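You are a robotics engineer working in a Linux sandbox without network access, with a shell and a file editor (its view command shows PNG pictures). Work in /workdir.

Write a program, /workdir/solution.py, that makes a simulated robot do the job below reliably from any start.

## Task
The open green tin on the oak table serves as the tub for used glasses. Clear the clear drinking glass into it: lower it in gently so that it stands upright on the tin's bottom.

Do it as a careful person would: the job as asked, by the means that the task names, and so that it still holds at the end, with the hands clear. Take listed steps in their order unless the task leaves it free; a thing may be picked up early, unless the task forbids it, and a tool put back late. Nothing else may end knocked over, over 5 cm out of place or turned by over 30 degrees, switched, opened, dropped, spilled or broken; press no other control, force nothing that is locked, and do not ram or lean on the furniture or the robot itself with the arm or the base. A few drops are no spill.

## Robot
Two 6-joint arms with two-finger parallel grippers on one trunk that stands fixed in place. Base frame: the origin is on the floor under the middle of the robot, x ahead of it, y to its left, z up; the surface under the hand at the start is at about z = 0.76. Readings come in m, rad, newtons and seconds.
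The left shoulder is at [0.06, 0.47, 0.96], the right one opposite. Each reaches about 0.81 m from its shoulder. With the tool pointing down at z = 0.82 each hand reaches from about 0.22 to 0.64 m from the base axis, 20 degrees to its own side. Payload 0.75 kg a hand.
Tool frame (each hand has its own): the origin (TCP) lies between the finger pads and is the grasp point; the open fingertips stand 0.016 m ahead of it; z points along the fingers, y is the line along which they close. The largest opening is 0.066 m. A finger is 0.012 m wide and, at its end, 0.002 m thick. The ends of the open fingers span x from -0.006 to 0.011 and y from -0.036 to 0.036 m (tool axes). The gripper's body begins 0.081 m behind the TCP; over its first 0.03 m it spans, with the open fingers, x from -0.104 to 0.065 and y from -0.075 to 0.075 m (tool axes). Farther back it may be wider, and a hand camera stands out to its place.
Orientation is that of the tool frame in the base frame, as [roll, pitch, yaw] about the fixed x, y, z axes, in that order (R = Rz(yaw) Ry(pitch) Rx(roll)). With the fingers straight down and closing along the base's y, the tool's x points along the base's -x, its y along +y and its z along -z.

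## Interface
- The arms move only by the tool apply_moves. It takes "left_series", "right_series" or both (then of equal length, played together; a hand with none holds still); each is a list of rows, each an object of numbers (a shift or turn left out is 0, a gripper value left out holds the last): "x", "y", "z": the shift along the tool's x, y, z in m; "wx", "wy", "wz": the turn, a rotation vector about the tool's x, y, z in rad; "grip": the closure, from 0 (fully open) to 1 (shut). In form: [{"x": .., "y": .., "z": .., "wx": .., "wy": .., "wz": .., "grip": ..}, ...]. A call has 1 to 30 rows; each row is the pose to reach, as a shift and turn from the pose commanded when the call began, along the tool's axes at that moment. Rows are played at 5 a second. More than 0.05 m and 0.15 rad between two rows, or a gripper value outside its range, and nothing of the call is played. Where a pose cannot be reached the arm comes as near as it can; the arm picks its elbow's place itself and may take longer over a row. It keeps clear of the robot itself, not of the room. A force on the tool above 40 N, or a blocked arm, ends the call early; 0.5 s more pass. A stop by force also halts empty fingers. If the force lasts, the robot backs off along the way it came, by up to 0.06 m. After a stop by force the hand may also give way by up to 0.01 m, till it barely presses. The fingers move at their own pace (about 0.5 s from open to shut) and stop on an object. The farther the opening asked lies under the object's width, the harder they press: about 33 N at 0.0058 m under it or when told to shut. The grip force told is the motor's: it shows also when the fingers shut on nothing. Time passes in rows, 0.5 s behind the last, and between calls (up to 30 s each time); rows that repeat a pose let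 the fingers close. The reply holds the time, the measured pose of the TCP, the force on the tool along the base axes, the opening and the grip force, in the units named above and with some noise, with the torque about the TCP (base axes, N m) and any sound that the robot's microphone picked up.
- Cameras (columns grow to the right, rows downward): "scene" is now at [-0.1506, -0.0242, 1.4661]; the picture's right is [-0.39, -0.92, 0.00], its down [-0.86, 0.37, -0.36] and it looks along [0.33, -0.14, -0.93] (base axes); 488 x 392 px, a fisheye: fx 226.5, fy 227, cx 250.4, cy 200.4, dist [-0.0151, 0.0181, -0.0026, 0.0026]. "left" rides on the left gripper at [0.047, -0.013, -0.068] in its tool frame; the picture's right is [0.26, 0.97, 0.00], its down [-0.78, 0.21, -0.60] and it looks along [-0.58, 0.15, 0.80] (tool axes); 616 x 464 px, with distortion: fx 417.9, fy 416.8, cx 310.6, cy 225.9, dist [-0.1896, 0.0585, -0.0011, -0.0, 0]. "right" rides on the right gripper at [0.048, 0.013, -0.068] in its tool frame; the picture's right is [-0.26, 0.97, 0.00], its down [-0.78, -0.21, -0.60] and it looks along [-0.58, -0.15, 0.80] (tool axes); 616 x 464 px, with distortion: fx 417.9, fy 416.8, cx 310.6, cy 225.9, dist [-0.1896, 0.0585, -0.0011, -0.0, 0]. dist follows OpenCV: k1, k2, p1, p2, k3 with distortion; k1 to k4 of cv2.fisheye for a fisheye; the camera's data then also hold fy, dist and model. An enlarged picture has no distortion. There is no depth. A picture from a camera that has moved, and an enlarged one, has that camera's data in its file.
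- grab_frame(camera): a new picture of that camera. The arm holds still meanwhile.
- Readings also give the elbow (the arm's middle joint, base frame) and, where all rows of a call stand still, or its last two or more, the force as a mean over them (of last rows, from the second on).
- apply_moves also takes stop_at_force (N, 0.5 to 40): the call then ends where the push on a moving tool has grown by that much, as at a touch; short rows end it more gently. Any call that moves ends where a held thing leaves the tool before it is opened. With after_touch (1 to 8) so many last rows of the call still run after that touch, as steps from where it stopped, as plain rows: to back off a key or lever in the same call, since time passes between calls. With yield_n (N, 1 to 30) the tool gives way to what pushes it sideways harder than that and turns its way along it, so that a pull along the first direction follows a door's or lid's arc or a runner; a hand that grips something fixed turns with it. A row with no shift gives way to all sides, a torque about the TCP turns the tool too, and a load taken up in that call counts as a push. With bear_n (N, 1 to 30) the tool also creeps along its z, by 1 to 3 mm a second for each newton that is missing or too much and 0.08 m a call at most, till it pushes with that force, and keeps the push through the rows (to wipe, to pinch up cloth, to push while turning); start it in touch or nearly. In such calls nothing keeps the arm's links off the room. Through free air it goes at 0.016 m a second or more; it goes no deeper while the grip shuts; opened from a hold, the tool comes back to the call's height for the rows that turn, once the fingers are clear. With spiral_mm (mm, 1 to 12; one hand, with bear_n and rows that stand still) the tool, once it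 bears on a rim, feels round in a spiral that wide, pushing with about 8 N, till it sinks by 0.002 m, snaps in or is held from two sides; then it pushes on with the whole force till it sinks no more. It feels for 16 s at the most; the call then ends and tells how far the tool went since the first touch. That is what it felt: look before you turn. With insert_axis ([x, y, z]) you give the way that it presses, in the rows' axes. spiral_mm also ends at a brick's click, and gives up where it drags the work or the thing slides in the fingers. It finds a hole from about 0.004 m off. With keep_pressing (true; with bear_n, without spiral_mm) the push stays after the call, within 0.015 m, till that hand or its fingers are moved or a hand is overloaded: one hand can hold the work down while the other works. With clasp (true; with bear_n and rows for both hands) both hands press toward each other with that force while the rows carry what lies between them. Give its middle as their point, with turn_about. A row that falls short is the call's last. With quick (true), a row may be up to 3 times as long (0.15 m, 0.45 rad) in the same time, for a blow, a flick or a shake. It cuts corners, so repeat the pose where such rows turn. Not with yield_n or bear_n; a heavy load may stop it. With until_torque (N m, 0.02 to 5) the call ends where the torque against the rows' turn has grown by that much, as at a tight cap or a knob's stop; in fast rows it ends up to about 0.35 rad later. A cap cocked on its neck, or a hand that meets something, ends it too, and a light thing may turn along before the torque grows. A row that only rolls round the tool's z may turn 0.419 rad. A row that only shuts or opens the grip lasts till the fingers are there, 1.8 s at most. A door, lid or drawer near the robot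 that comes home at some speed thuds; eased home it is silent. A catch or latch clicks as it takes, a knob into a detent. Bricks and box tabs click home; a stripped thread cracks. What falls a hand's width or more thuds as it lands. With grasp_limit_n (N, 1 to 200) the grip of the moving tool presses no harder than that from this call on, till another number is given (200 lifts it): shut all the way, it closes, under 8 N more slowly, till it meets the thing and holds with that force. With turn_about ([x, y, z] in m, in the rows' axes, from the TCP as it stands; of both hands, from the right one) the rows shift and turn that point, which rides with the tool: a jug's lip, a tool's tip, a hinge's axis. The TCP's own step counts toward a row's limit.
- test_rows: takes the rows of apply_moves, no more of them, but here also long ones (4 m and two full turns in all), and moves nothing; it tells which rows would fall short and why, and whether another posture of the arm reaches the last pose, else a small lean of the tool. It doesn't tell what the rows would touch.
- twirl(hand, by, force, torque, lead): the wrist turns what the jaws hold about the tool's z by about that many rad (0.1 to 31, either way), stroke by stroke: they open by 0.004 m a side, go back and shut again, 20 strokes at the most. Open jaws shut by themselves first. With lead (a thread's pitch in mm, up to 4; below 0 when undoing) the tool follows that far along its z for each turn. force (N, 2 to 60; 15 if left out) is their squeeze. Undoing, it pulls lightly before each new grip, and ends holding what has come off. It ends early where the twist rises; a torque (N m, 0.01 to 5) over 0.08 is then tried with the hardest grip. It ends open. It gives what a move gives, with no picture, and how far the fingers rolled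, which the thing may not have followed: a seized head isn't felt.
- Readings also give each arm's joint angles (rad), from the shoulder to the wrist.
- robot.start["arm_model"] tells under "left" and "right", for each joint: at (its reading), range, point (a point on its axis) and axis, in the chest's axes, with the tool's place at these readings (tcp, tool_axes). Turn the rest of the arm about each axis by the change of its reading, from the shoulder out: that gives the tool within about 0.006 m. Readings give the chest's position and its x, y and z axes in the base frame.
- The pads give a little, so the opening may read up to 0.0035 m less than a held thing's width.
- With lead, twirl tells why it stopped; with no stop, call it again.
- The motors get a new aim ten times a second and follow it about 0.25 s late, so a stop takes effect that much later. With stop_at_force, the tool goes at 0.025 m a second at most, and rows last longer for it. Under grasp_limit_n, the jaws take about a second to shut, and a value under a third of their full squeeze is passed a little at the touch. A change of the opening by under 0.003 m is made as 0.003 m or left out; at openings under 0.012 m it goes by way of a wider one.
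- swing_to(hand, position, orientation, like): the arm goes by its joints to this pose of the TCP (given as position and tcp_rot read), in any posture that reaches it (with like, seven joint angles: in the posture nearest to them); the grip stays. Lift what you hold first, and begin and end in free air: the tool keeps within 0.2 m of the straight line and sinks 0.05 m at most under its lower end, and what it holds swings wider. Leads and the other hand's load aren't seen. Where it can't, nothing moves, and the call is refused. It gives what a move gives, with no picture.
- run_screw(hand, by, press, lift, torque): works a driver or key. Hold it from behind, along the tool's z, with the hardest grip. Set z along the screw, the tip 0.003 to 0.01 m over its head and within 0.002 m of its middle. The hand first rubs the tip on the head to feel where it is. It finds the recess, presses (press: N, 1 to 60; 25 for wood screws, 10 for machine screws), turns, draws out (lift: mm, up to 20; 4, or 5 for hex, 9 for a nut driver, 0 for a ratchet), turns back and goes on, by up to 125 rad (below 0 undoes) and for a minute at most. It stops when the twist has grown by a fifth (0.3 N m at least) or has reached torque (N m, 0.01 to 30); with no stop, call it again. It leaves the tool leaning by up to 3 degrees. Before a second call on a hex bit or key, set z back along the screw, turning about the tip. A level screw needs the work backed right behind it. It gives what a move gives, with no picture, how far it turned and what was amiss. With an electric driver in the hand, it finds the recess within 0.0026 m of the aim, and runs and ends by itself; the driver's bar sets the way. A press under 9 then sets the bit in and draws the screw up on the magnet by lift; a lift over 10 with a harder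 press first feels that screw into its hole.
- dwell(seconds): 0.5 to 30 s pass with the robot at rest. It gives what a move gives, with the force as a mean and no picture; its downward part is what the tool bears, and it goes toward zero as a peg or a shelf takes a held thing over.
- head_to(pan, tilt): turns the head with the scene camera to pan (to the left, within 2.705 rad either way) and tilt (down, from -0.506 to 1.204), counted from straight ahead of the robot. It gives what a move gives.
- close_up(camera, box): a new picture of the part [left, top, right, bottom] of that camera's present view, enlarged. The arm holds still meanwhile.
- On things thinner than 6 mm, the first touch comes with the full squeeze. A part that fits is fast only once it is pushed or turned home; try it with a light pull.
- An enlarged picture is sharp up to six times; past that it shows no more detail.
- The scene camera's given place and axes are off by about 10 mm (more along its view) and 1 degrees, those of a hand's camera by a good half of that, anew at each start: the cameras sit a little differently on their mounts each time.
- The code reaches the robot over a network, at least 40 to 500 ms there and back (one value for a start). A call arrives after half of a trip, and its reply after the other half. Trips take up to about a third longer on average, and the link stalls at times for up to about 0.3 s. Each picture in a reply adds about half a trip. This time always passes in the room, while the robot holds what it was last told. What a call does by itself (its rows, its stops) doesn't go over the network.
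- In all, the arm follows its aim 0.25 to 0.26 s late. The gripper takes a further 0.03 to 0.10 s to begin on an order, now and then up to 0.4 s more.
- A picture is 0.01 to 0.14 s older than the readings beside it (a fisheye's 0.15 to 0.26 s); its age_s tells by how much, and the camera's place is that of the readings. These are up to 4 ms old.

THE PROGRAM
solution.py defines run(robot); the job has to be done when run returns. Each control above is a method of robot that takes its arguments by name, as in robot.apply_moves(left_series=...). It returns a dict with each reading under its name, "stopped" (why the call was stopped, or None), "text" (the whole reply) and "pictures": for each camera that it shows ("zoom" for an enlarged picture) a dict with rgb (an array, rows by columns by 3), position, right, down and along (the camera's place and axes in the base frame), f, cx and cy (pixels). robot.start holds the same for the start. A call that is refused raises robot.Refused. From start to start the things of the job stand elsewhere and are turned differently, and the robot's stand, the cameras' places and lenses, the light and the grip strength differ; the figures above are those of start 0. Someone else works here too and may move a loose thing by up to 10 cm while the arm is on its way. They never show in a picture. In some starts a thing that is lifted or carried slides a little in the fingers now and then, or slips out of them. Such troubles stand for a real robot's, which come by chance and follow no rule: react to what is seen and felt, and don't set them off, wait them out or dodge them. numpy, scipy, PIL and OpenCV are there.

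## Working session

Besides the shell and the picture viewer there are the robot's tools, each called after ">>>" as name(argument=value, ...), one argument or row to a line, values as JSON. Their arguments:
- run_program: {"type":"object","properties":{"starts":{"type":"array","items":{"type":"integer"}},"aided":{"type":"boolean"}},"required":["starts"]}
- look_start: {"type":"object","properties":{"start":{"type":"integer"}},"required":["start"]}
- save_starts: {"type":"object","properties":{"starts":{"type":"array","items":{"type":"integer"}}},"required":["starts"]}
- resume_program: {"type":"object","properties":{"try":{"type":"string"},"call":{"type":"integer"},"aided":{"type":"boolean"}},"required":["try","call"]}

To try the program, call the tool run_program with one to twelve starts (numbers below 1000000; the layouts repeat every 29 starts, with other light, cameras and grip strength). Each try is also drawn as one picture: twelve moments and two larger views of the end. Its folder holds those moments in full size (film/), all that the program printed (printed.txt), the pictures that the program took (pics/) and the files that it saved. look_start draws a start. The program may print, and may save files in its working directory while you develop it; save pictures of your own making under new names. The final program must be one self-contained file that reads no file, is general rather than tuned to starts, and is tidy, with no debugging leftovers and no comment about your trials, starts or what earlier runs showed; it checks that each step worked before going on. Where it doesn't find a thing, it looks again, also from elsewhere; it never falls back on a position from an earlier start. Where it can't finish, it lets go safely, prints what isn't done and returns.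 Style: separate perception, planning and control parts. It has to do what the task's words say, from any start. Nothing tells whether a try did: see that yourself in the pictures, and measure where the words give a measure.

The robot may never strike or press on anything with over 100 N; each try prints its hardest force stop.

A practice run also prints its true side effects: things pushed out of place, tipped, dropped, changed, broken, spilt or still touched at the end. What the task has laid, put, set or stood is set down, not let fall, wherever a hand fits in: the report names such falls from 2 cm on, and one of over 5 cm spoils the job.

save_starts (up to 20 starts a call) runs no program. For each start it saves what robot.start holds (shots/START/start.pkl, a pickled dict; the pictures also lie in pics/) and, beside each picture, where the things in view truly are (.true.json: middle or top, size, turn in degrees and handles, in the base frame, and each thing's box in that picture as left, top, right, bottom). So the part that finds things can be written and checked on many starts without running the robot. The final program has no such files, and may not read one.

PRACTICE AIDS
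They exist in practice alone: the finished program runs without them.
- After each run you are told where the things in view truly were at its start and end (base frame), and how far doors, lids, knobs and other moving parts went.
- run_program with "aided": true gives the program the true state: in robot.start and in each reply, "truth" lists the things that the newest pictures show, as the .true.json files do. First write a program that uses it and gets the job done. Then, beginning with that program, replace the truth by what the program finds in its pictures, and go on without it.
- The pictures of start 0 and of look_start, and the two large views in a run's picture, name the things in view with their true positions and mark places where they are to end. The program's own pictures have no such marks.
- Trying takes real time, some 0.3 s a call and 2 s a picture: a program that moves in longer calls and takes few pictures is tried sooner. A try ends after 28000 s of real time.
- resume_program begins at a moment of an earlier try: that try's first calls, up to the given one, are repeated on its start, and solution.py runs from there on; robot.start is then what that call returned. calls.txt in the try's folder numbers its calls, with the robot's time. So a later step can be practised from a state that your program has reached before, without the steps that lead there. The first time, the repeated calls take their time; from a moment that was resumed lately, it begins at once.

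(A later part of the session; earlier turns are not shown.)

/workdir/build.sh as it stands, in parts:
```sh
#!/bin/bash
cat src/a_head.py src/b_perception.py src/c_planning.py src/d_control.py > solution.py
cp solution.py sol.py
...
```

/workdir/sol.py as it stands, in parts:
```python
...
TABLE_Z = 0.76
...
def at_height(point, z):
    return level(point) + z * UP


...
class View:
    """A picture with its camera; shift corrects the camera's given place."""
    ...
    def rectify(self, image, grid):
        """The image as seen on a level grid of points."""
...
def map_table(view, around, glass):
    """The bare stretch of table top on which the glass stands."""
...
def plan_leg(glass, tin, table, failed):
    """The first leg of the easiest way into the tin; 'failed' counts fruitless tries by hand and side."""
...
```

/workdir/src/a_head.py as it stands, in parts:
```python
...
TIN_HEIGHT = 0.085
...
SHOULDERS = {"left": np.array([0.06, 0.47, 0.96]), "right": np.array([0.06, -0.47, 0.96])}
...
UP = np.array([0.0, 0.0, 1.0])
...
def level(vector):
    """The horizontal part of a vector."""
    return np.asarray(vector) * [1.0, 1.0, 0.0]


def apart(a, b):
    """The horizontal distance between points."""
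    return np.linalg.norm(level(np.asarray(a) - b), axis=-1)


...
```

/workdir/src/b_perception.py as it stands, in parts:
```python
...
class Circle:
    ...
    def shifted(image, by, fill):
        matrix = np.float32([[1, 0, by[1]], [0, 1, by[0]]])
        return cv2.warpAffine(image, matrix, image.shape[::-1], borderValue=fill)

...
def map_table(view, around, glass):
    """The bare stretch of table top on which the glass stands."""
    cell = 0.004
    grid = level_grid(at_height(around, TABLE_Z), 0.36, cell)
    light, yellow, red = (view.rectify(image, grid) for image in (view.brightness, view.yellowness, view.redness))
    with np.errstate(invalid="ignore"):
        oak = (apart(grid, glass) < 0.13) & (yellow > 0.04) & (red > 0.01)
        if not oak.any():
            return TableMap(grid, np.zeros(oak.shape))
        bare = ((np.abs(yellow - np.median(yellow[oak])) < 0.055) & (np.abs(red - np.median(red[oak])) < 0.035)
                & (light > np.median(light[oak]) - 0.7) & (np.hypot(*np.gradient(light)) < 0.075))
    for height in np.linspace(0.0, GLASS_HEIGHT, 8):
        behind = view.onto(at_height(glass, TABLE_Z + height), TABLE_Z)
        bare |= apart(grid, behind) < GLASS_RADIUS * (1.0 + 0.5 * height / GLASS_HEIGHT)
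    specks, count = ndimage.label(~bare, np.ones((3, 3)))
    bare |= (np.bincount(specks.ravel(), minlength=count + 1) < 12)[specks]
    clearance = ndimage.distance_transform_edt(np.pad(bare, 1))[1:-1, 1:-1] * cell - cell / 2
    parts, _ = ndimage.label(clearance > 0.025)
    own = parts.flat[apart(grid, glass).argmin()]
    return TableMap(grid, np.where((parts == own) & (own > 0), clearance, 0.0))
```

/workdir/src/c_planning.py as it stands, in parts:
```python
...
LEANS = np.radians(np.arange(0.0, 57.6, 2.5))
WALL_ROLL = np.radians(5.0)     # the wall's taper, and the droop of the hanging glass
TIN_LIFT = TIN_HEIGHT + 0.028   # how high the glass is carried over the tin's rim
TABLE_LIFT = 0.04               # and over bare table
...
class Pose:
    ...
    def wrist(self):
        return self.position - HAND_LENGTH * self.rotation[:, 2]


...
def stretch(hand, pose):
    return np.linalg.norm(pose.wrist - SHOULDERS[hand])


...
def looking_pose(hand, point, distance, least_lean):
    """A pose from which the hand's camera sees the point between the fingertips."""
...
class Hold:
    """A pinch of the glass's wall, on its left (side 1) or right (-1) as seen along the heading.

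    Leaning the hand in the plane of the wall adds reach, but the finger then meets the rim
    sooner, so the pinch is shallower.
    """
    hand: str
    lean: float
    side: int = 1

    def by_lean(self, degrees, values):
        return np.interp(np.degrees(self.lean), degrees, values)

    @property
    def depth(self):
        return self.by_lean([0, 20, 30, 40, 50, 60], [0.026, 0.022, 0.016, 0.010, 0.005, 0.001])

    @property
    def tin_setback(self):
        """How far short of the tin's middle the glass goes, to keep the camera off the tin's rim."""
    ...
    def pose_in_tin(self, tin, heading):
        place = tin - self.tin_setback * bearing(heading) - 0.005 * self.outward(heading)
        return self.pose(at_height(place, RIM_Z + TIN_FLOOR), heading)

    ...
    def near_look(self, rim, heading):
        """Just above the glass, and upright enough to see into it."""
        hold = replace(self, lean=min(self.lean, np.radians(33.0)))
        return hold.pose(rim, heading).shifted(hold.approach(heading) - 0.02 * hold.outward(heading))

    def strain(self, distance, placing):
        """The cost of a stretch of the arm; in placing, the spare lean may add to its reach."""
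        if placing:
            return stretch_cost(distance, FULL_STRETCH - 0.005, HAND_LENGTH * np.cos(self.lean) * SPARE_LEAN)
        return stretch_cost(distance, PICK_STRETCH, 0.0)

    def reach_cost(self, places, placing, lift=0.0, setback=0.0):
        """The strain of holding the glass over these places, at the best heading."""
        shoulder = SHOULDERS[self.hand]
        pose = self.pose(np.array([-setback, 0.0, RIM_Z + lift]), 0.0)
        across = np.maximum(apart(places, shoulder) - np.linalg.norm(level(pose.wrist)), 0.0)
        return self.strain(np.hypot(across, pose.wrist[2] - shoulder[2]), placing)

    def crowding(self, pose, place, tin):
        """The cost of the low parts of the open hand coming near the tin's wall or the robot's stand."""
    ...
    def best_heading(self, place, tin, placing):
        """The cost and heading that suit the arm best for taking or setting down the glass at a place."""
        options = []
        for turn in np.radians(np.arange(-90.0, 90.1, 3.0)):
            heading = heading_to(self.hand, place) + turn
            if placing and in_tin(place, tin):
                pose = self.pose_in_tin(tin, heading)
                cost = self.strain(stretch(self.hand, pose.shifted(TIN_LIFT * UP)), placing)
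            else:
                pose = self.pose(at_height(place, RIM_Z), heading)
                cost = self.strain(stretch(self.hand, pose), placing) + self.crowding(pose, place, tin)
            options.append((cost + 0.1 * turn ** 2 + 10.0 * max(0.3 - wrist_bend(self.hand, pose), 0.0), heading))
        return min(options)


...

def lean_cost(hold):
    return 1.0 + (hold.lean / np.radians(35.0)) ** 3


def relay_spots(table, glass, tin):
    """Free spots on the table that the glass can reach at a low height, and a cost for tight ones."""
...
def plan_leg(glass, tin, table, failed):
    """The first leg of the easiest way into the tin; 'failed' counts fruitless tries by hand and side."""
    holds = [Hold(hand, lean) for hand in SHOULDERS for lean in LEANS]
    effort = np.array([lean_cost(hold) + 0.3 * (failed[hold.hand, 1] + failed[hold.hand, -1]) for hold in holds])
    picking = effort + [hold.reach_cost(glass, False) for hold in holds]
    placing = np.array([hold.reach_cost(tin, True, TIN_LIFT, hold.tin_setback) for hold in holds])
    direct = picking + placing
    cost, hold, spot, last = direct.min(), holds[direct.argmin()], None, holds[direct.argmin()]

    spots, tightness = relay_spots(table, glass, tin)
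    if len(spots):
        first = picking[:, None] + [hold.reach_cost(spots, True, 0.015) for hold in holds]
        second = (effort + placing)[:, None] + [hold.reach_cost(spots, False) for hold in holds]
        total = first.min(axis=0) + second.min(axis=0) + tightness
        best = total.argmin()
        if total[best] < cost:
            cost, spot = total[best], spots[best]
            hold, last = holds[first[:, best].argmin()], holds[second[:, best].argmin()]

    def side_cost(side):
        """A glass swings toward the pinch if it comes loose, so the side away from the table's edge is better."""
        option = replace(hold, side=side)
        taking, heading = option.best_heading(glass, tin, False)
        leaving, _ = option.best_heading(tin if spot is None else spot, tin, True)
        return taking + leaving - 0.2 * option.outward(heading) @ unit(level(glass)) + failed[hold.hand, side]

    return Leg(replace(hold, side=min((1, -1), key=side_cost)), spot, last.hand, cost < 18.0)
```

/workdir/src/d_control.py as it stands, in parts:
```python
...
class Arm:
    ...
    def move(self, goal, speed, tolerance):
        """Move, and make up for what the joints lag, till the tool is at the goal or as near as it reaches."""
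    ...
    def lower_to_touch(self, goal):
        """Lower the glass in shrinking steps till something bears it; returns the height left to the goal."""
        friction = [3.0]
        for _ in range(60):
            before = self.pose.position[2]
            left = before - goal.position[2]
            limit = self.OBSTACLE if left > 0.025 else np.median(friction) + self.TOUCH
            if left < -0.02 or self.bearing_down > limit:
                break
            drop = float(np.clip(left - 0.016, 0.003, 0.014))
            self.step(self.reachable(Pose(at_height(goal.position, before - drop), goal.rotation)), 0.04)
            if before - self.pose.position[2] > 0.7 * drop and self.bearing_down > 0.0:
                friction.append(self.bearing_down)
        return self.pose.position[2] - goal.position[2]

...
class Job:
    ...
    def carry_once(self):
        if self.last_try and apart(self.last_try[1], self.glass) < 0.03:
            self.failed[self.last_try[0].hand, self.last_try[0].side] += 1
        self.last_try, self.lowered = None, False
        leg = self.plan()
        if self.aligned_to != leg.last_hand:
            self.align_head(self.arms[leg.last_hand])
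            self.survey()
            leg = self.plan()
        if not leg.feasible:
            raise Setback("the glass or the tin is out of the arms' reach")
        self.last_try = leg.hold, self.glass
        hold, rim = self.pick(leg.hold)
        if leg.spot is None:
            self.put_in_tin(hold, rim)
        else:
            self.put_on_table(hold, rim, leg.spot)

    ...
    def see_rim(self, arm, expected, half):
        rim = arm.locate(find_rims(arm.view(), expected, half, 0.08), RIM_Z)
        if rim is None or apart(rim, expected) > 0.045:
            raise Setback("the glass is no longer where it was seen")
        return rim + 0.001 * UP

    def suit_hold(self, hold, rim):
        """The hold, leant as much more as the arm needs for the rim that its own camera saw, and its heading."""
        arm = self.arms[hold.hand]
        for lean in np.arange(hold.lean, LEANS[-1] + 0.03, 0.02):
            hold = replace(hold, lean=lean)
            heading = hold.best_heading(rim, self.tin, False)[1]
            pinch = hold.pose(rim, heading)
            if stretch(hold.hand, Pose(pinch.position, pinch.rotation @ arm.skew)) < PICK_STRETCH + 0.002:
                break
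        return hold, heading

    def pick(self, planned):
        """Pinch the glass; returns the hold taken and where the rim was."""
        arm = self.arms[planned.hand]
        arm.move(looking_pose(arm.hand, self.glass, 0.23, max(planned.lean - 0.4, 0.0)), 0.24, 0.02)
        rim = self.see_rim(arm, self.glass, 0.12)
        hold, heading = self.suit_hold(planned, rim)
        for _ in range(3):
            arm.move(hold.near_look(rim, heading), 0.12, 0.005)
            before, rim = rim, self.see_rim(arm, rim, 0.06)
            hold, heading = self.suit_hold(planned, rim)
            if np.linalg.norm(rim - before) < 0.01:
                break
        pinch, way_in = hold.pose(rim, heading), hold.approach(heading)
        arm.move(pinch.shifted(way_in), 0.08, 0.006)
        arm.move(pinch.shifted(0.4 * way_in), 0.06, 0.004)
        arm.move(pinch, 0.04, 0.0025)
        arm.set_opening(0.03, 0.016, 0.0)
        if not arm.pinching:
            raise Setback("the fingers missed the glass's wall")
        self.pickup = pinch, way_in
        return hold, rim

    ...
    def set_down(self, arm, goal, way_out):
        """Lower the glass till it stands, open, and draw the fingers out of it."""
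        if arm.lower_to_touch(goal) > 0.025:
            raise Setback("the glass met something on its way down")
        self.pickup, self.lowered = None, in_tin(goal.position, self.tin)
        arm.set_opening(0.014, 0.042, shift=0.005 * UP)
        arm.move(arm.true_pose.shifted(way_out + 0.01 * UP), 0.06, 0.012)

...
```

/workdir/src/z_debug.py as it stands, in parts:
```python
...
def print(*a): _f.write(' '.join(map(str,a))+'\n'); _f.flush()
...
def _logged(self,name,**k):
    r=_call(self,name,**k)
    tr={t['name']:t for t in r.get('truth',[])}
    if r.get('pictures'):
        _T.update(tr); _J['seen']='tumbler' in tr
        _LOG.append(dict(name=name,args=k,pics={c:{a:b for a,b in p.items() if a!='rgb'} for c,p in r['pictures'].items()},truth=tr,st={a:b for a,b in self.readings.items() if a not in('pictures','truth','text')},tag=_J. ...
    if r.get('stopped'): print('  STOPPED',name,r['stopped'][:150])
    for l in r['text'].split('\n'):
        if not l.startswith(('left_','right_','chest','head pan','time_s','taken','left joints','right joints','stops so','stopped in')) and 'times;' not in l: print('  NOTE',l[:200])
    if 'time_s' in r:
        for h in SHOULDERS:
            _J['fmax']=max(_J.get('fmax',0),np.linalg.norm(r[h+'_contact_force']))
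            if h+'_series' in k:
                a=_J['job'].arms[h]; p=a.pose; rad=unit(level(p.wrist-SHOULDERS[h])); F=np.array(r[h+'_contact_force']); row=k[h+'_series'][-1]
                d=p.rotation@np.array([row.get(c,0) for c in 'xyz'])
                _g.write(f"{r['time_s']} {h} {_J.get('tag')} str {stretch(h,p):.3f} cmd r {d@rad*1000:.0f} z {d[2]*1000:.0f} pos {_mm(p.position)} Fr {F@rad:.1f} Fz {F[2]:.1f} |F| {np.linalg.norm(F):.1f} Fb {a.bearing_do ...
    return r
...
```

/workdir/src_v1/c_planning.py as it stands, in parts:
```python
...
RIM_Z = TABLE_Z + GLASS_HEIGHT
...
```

```bash
cd /workdir
ls runs/012_start2/pics | head -30 | tr '\n' ' '; head -c 600 runs/012_start2/pics/007_zoom.json 2>/dev/null; python3 - <<'E'
import pickle
L=pickle.load(open('runs/012_start2/log.pkl','rb'))
for e in L[:14]: print(e['name'],e['args'],e['tag'])
E
head -12 runs/012_start2/calls.txt; head -8 runs/012_start2/out.txt | cut -c1-200
```

```text
000_left.json 000_left.png 000_right.json 000_right.png 000_scene.json 000_scene.png 005_scene.json 005_scene.png 007_scene.json 007_scene.png 008_zoom.json 008_zoom.png 009_zoom.json 009_zoom.png 010_zoom.json 010_zoom.png 012_left.json 012_left.png 013_zoom.json 013_zoom.png 016_zoom.json 016_zoom.png 017_zoom.json 017_zoom.png 018_zoom.json 018_zoom.png 019_scene.json 019_scene.png 020_zoom.json 020_zoom.png grab_frame {'camera': 'scene'} survey
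grab_frame {'camera': 'scene'} survey
close_up {'camera': 'scene', 'box': [208, 156, 302, 250]} tin_near
close_up {'camera': 'scene', 'box': [236, 158, 339, 262]} tin_near
close_up {'camera': 'scene', 'box': [213, 147, 368, 301]} plan
grab_frame {'camera': 'left'} align_head
close_up {'camera': 'scene', 'box': [209, 159, 303, 253]} tin_near
close_up {'camera': 'scene', 'box': [209, 159, 303, 253]} tin_near
close_up {'camera': 'scene', 'box': [275, 163, 376, 263]} tin_near
close_up {'camera': 'scene', 'box': [213, 147, 368, 301]} plan
grab_frame {'camera': 'scene'} let_go
close_up {'camera': 'scene', 'box': [209, 159, 303, 253]} tin_near
close_up {'camera': 'scene', 'box': [279, 163, 379, 264]} tin_near
close_up {'camera': 'scene', 'box': [213, 147, 368, 301]} plan
1 2.4 s apply_moves
2 4.6 s apply_moves
3 5.9 s head_to
4 6.0 s grab_frame
5 7.5 s head_to
6 7.6 s grab_frame
7 7.7 s close_up
8 7.9 s close_up
9 8.3 s close_up
10 11.2 s apply_moves
11 11.3 s grab_frame
12 11.8 s close_up
survey t 7.5 glass [ 714 -125  852] err [ 9 31  0] tin [687 222 845] err [ 4 33  0] tilt 0
plan right 55.0 -1 [ 645 -151  760] left
  locate [686 206 839] err [ 3 17 -6] skew [ 5.6  1.4 -2. ] off [-3 -5  1] 0.82
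align shift [ -1 -16  14] tin err [ 3 17  0]
survey t 14.6 glass [ 714 -141  852] err [ 9 15  0] tin [686 206 845] err [ 3 17  0] tilt 0
plan right 52.5 -1 [ 636 -128  760] left
Setback: the glass or the tin is out of the arms' reach.
  truth {'name': 'tumbler', 'centre': [0.705, -0.156, 0.806], 'size': [0.08, 0.078, 0.092], 'yaw': 67.0, 'tilt': 0, 'foot_top_z': [0.76, 0.852]}
```

```bash
cd /workdir; cat > off3.py <<'E'
# offline table map + plan on the 'plan' close-ups of runs:  off3.py run_dir:index ...
import sys,glob,pickle,json,cv2,numpy as np
from sol import *
def load(d):
    L=pickle.load(open(d+'/log.pkl','rb')); fs=[f for f in sorted(glob.glob(d+'/pics/*.png')) if not f.split('/')[-1].startswith('000')]
    assert len(fs)==len(L),(len(fs),len(L))
    for e,f in zip(L,fs):
        e['pic']=dict(list(e['pics'].values())[0],rgb=cv2.imread(f)[...,::-1]); e['file']=f
    return L
if __name__=='__main__':
  ims=[]
  for a in sys.argv[1:]:
    d,k=a.split(':'); L=load(glob.glob('runs/'+d)[0]); P=[e for e in L if e['tag']=='plan' and e['name']=='close_up']; e=P[min(int(k),len(P)-1)]
    out=[l for l in open(glob.glob('runs/'+d)[0]+'/out.txt').read().split('\n') if l.startswith('survey')][min(int(k),len(P)-1)]
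    import re; n=[np.array(x.split(),float)/1000 for x in re.findall(r'(?:glass|tin) \[([^\]]*)\]',out)]; g,t=n
    v=View(e['pic'],e['shift']); mid=at_height((g+t)/2,TABLE_Z); m=map_table(v,mid,g); leg=plan_leg(g,t,m,Counter())
    print(a,leg.hold.hand,round(np.degrees(leg.hold.lean)),leg.hold.side,leg.spot,leg.feasible)
    im=np.dstack([np.nan_to_num(v.rectify(v.rgb[...,c],m.points)) for c in (2,1,0)]).astype(np.uint8); im=cv2.resize(im,None,fx=2,fy=2)
    c=cv2.resize(m.clearance,None,fx=2,fy=2)
    for lv,col in ((0.026,(255,0,0)),(0.048,(0,0,255))):
        cs,_=cv2.findContours((c>lv).astype(np.uint8),cv2.RETR_LIST,cv2.CHAIN_APPROX_NONE); cv2.drawContours(im,cs,-1,col,1)
    for p,col in ((g,(0,255,255)),(leg.spot,(255,0,255))):
        if p is not None: i=(p-m.points[0,0])/0.002; cv2.circle(im,(int(i[1]),int(i[0])),17,col,1)
    ims.append(np.ascontiguousarray(im[::-1,::-1]))
  while len(ims)%4: ims.append(ims[0]*0)
  cv2.imwrite('view/a.png',np.vstack([np.hstack(ims[k:k+4]) for k in range(0,len(ims),4)]))
E
python3 off3.py 012_start2:1 012_start2:2 012_start14:1 012_start14:3 012_start15:1 009_start14:1 010_start34:1 010_start38:2
```

```text
012_start2:1 right 55 -1 [0.636  0.0245 0.76  ] True
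012_start2:2 right 53 -1 [ 0.636  -0.1275  0.76  ] False
012_start14:1 right 48 -1 [0.6285 0.0105 0.76  ] True
012_start14:3 right 58 -1 None False
012_start15:1 right 48 -1 [0.624  0.0155 0.76  ] True
009_start14:1 right 50 -1 [0.629  0.0185 0.76  ] True
010_start34:1 right 0 -1 [ 0.359  -0.0605  0.76  ] True
010_start38:2 right 0 -1 [ 0.295  -0.1645  0.76  ] True
```

View /workdir/view/a.png

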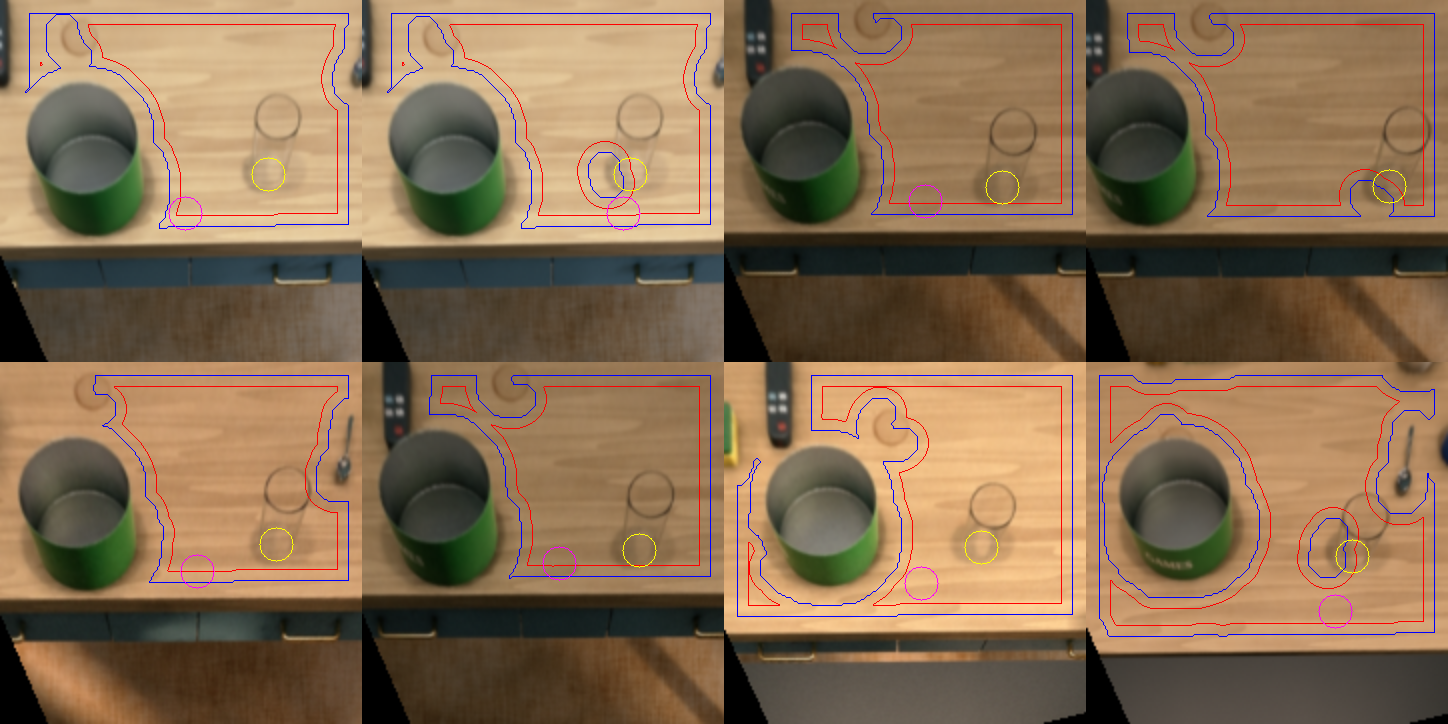

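```bash
cd /workdir; cat > held.py <<'E'
import sys,glob,cv2,numpy as np
from off3 import load
ims=[]
for a in sys.argv[1:]:
    L=load(glob.glob('runs/'+a)[0])
    H=[e for e in L if e['name']=='grab_frame' and e['args']['camera']!='scene' and 0.001<e['st'][e['args']['camera']+'_finger_gap']<0.012][-4:]
    Z=[e for e in L if e['tag']=='tin_near' and any(0.001<e['st'][h+'_finger_gap']<0.012 for h in('left','right'))][-2:]
    for e in H[:2]+Z:
        i=cv2.imread(e['file']); s=min(400/i.shape[1],300/i.shape[0]); i=cv2.resize(i,None,fx=s,fy=s,interpolation=cv2.INTER_AREA)
        i=cv2.copyMakeBorder(i,0,300-i.shape[0],0,400-i.shape[1],0); cv2.putText(i,a[4:]+' '+e['file'].split('/')[-1][:-4],(3,16),0,.55,(0,255,255),2); ims.append(i)
cv2.imwrite('view/a.png',np.vstack([np.hstack(ims[k:k+4]) for k in range(0,len(ims),4)]))
E
python3 held.py 012_start41 012_start35 012_start15
```

```text
(no output)
```

View /workdir/view/a.png

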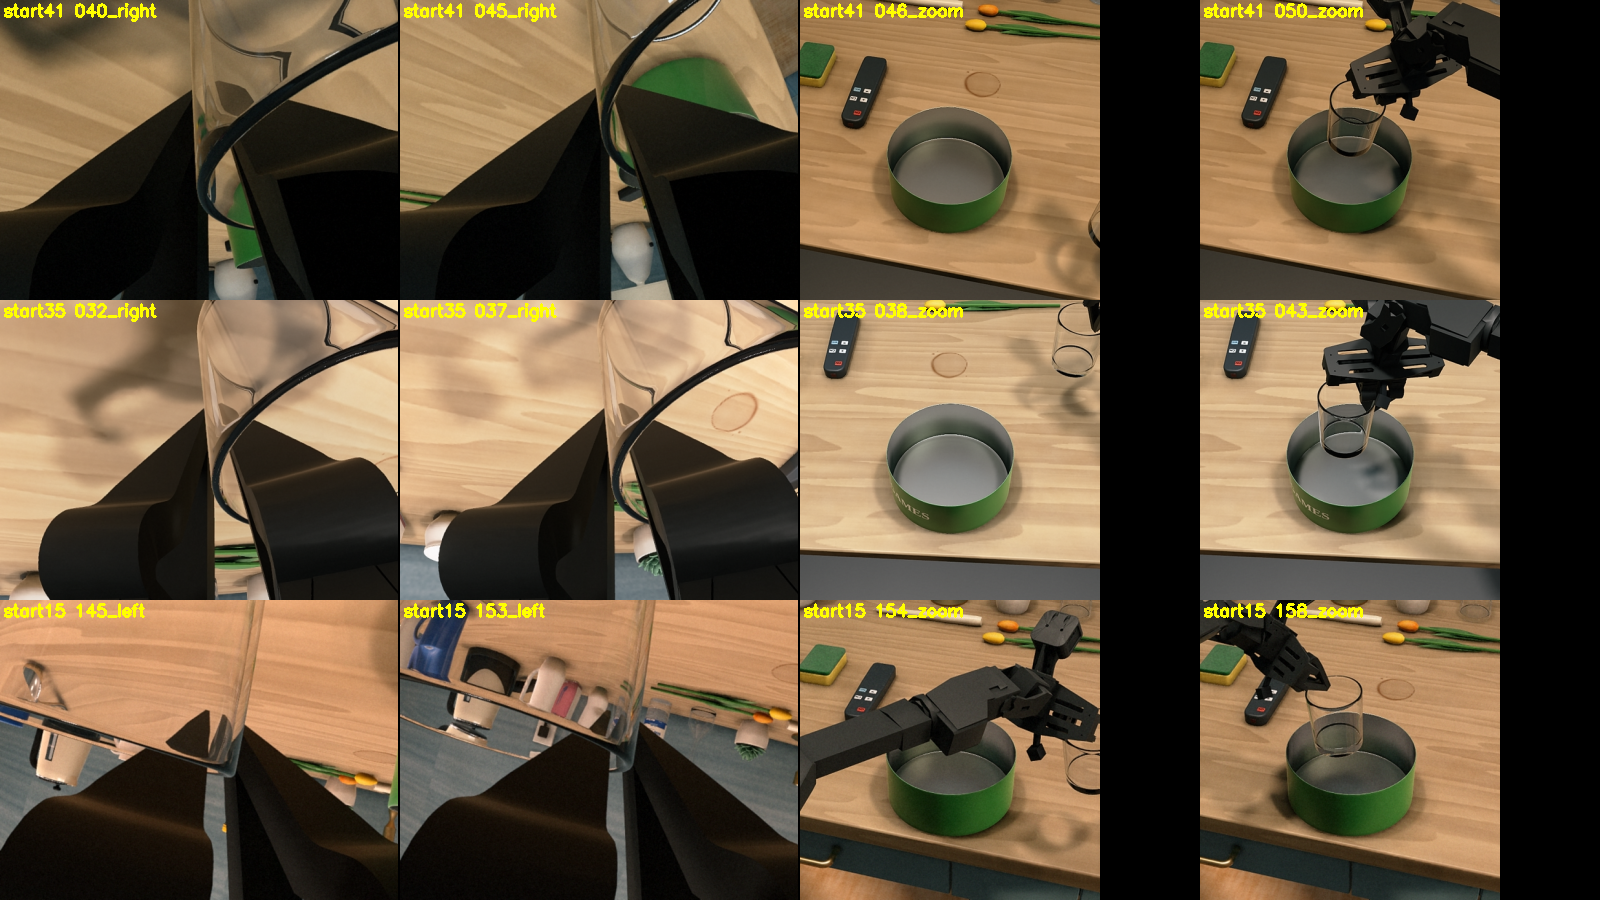

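```bash
cd /workdir; python3 - <<'E'
s=open('src/b_perception.py').read()
s=s.replace('''        bare = ((np.abs(yellow - np.median(yellow[oak])) < 0.055) & (np.abs(red - np.median(red[oak])) < 0.035)
                & (light > np.median(light[oak]) - 0.7) & (np.hypot(*np.gradient(light)) < 0.075))
''','''        smooth = np.hypot(*np.gradient(light)) < np.where(apart(grid, glass) < 0.075, 0.2, 0.09)   # its shadow
        bare = ((np.abs(yellow - np.median(yellow[oak])) < 0.055) & (np.abs(red - np.median(red[oak])) < 0.035)
                & (light > np.median(light[oak]) - 0.7) & smooth)
''')
open('src/b_perception.py','w').write(s)

s=open('src/c_planning.py').read()
s=s.replace("TIN_LIFT = TIN_HEIGHT + 0.028   # how high the glass is carried over the tin's rim","TIN_LIFT = TIN_HEIGHT + 0.04    # how high the glass is carried over the tin's rim")
s=s.replace("[0, 20, 30, 40, 50, 60], [0.026, 0.022, 0.016, 0.010, 0.005, 0.001]","[0, 20, 30, 40, 50, 60], [0.036, 0.028, 0.018, 0.011, 0.005, 0.001]")
s=s.replace('''    side: int = 1

''','''    side: int
    skew: np.ndarray        # the hand's read orientation, in its true axes

''')
s=s.replace('''    def strain(self, distance, placing):''','''    def wrist(self, pose):
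        """Where the arm's readings will put the wrist."""
        return Pose(pose.position, pose.rotation @ self.skew).wrist

    def strain(self, distance, placing):''')
s=s.replace('''        pose = self.pose(np.array([-setback, 0.0, RIM_Z + lift]), 0.0)
        across = np.maximum(apart(places, shoulder) - np.linalg.norm(level(pose.wrist)), 0.0)
        return self.strain(np.hypot(across, pose.wrist[2] - shoulder[2]), placing)
''','''        wrist = self.wrist(self.pose(np.array([-setback, 0.0, RIM_Z + lift]), 0.0))
        across = np.maximum(apart(places, shoulder) - np.linalg.norm(level(wrist)), 0.0)
        return self.strain(np.hypot(across, wrist[2] - shoulder[2]), placing)

    def placing_cost(self, places, into_tin):
        if into_tin:
            return self.reach_cost(places, True, TIN_LIFT, self.tin_setback)
        return self.reach_cost(places, True, 0.015)

    @property
    def effort(self):
        return 1.0 + (self.lean / np.radians(35.0)) ** 3

    def refined(self, skew, rim, target, into_tin):
        """The hold with the lean that suits what its own hand has seen."""
        holds = [replace(self, lean=lean, skew=skew) for lean in LEANS]
        return min(holds, key=lambda hold: hold.effort + 2.0 * hold.reach_cost(rim, False)
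                   + hold.placing_cost(target, into_tin))
''')
s=s.replace('''                pose = self.pose_in_tin(tin, heading)
                cost = self.strain(stretch(self.hand, pose.shifted(TIN_LIFT * UP)), placing)
            else:
                pose = self.pose(at_height(place, RIM_Z), heading)
                cost = self.strain(stretch(self.hand, pose), placing) + self.crowding(pose, place, tin)
''','''                pose, cost = self.pose_in_tin(tin, heading).shifted(TIN_LIFT * UP), 0.0
            else:
                pose = self.pose(at_height(place, RIM_Z), heading)
                cost = self.crowding(pose, place, tin)
            cost += self.strain(np.linalg.norm(self.wrist(pose) - SHOULDERS[self.hand]), placing)
''')
s=s.replace('''def lean_cost(hold):
    return 1.0 + (hold.lean / np.radians(35.0)) ** 3


''','')
s=s.replace("Hold(hand, lean) for","Hold(hand, lean, 1, np.eye(3)) for").replace("lean_cost(hold) + 0.3","hold.effort + 0.3")
s=s.replace("hold.reach_cost(tin, True, TIN_LIFT, hold.tin_setback) for hold in holds","hold.placing_cost(tin, True) for hold in holds").replace("hold.reach_cost(spots, True, 0.015) for hold in holds","hold.placing_cost(spots, False) for hold in holds")
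s=s.replace("cost < 18.0","cost < 24.0")
open('src/c_planning.py','w').write(s)

s=open('src/d_control.py').read()
a=s.index("    def suit_hold(self"); b=s.index("        pinch, way_in =")
s=s[:a]+'''    def pick(self, leg):
        """Pinch the glass; returns the hold taken and where the rim was."""
        arm = self.arms[leg.hold.hand]

        def suit(rim):
            target = self.tin if leg.spot is None else rim + leg.spot - self.glass
            hold = leg.hold.refined(arm.skew, rim, target, leg.spot is None)
            return hold, hold.best_heading(rim, self.tin, False)[1]

        arm.move(looking_pose(arm.hand, self.glass, 0.23, max(leg.hold.lean - 0.4, 0.0)), 0.24, 0.02)
        rim = self.see_rim(arm, self.glass, 0.12)
        hold, heading = suit(rim)
        for _ in range(3):
            arm.move(hold.near_look(rim, heading), 0.12, 0.005)
            before, rim = rim, self.see_rim(arm, rim, 0.06)
            hold, heading = suit(rim)
            if np.linalg.norm(rim - before) < 0.01:
                break
'''+s[b:]
s=s.replace("self.pick(leg.hold)","self.pick(leg)")
s=s.replace("drop = float(np.clip(left - 0.016, 0.003, 0.014))","drop = float(np.clip(0.22 * left, 0.003, 0.016))")
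s=s.replace("limit = self.OBSTACLE if left > 0.025 else np.median(friction) + self.TOUCH","limit = np.interp(left, [0.01, 0.025], [np.median(friction) + self.TOUCH, self.OBSTACLE])")
s=s.replace("if arm.lower_to_touch(goal) > 0.025:","if arm.lower_to_touch(goal) > 0.05:")
open('src/d_control.py','w').write(s)
E
./build.sh dev; python3 off3.py 012_start2:1 012_start2:2 012_start14:1 012_start14:3 012_start15:1 009_start14:2 010_start34:1 010_start38:2 010_start45:1 010_start36:1 010_start39:2 010_start42:1
```

```text
built
012_start2:1 right 53 -1 [0.628  0.0325 0.76  ] True
012_start2:2 right 53 -1 [0.628  0.0325 0.76  ] True
012_start14:1 right 48 -1 [0.6285 0.0105 0.76  ] True
012_start14:3 right 50 -1 [0.627 0.024 0.76 ] True
012_start15:1 right 48 -1 [0.624  0.0155 0.76  ] True
009_start14:2 left 45 1 None True
010_start34:1 right 0 -1 [ 0.359  -0.0605  0.76  ] True
010_start38:2 right 0 -1 [ 0.335  -0.0605  0.76  ] True
010_start45:1 right 0 -1 None True
010_start36:1 right 28 -1 None True
010_start39:2 right 30 -1 None True
010_start42:1 right 30 -1 None True
```

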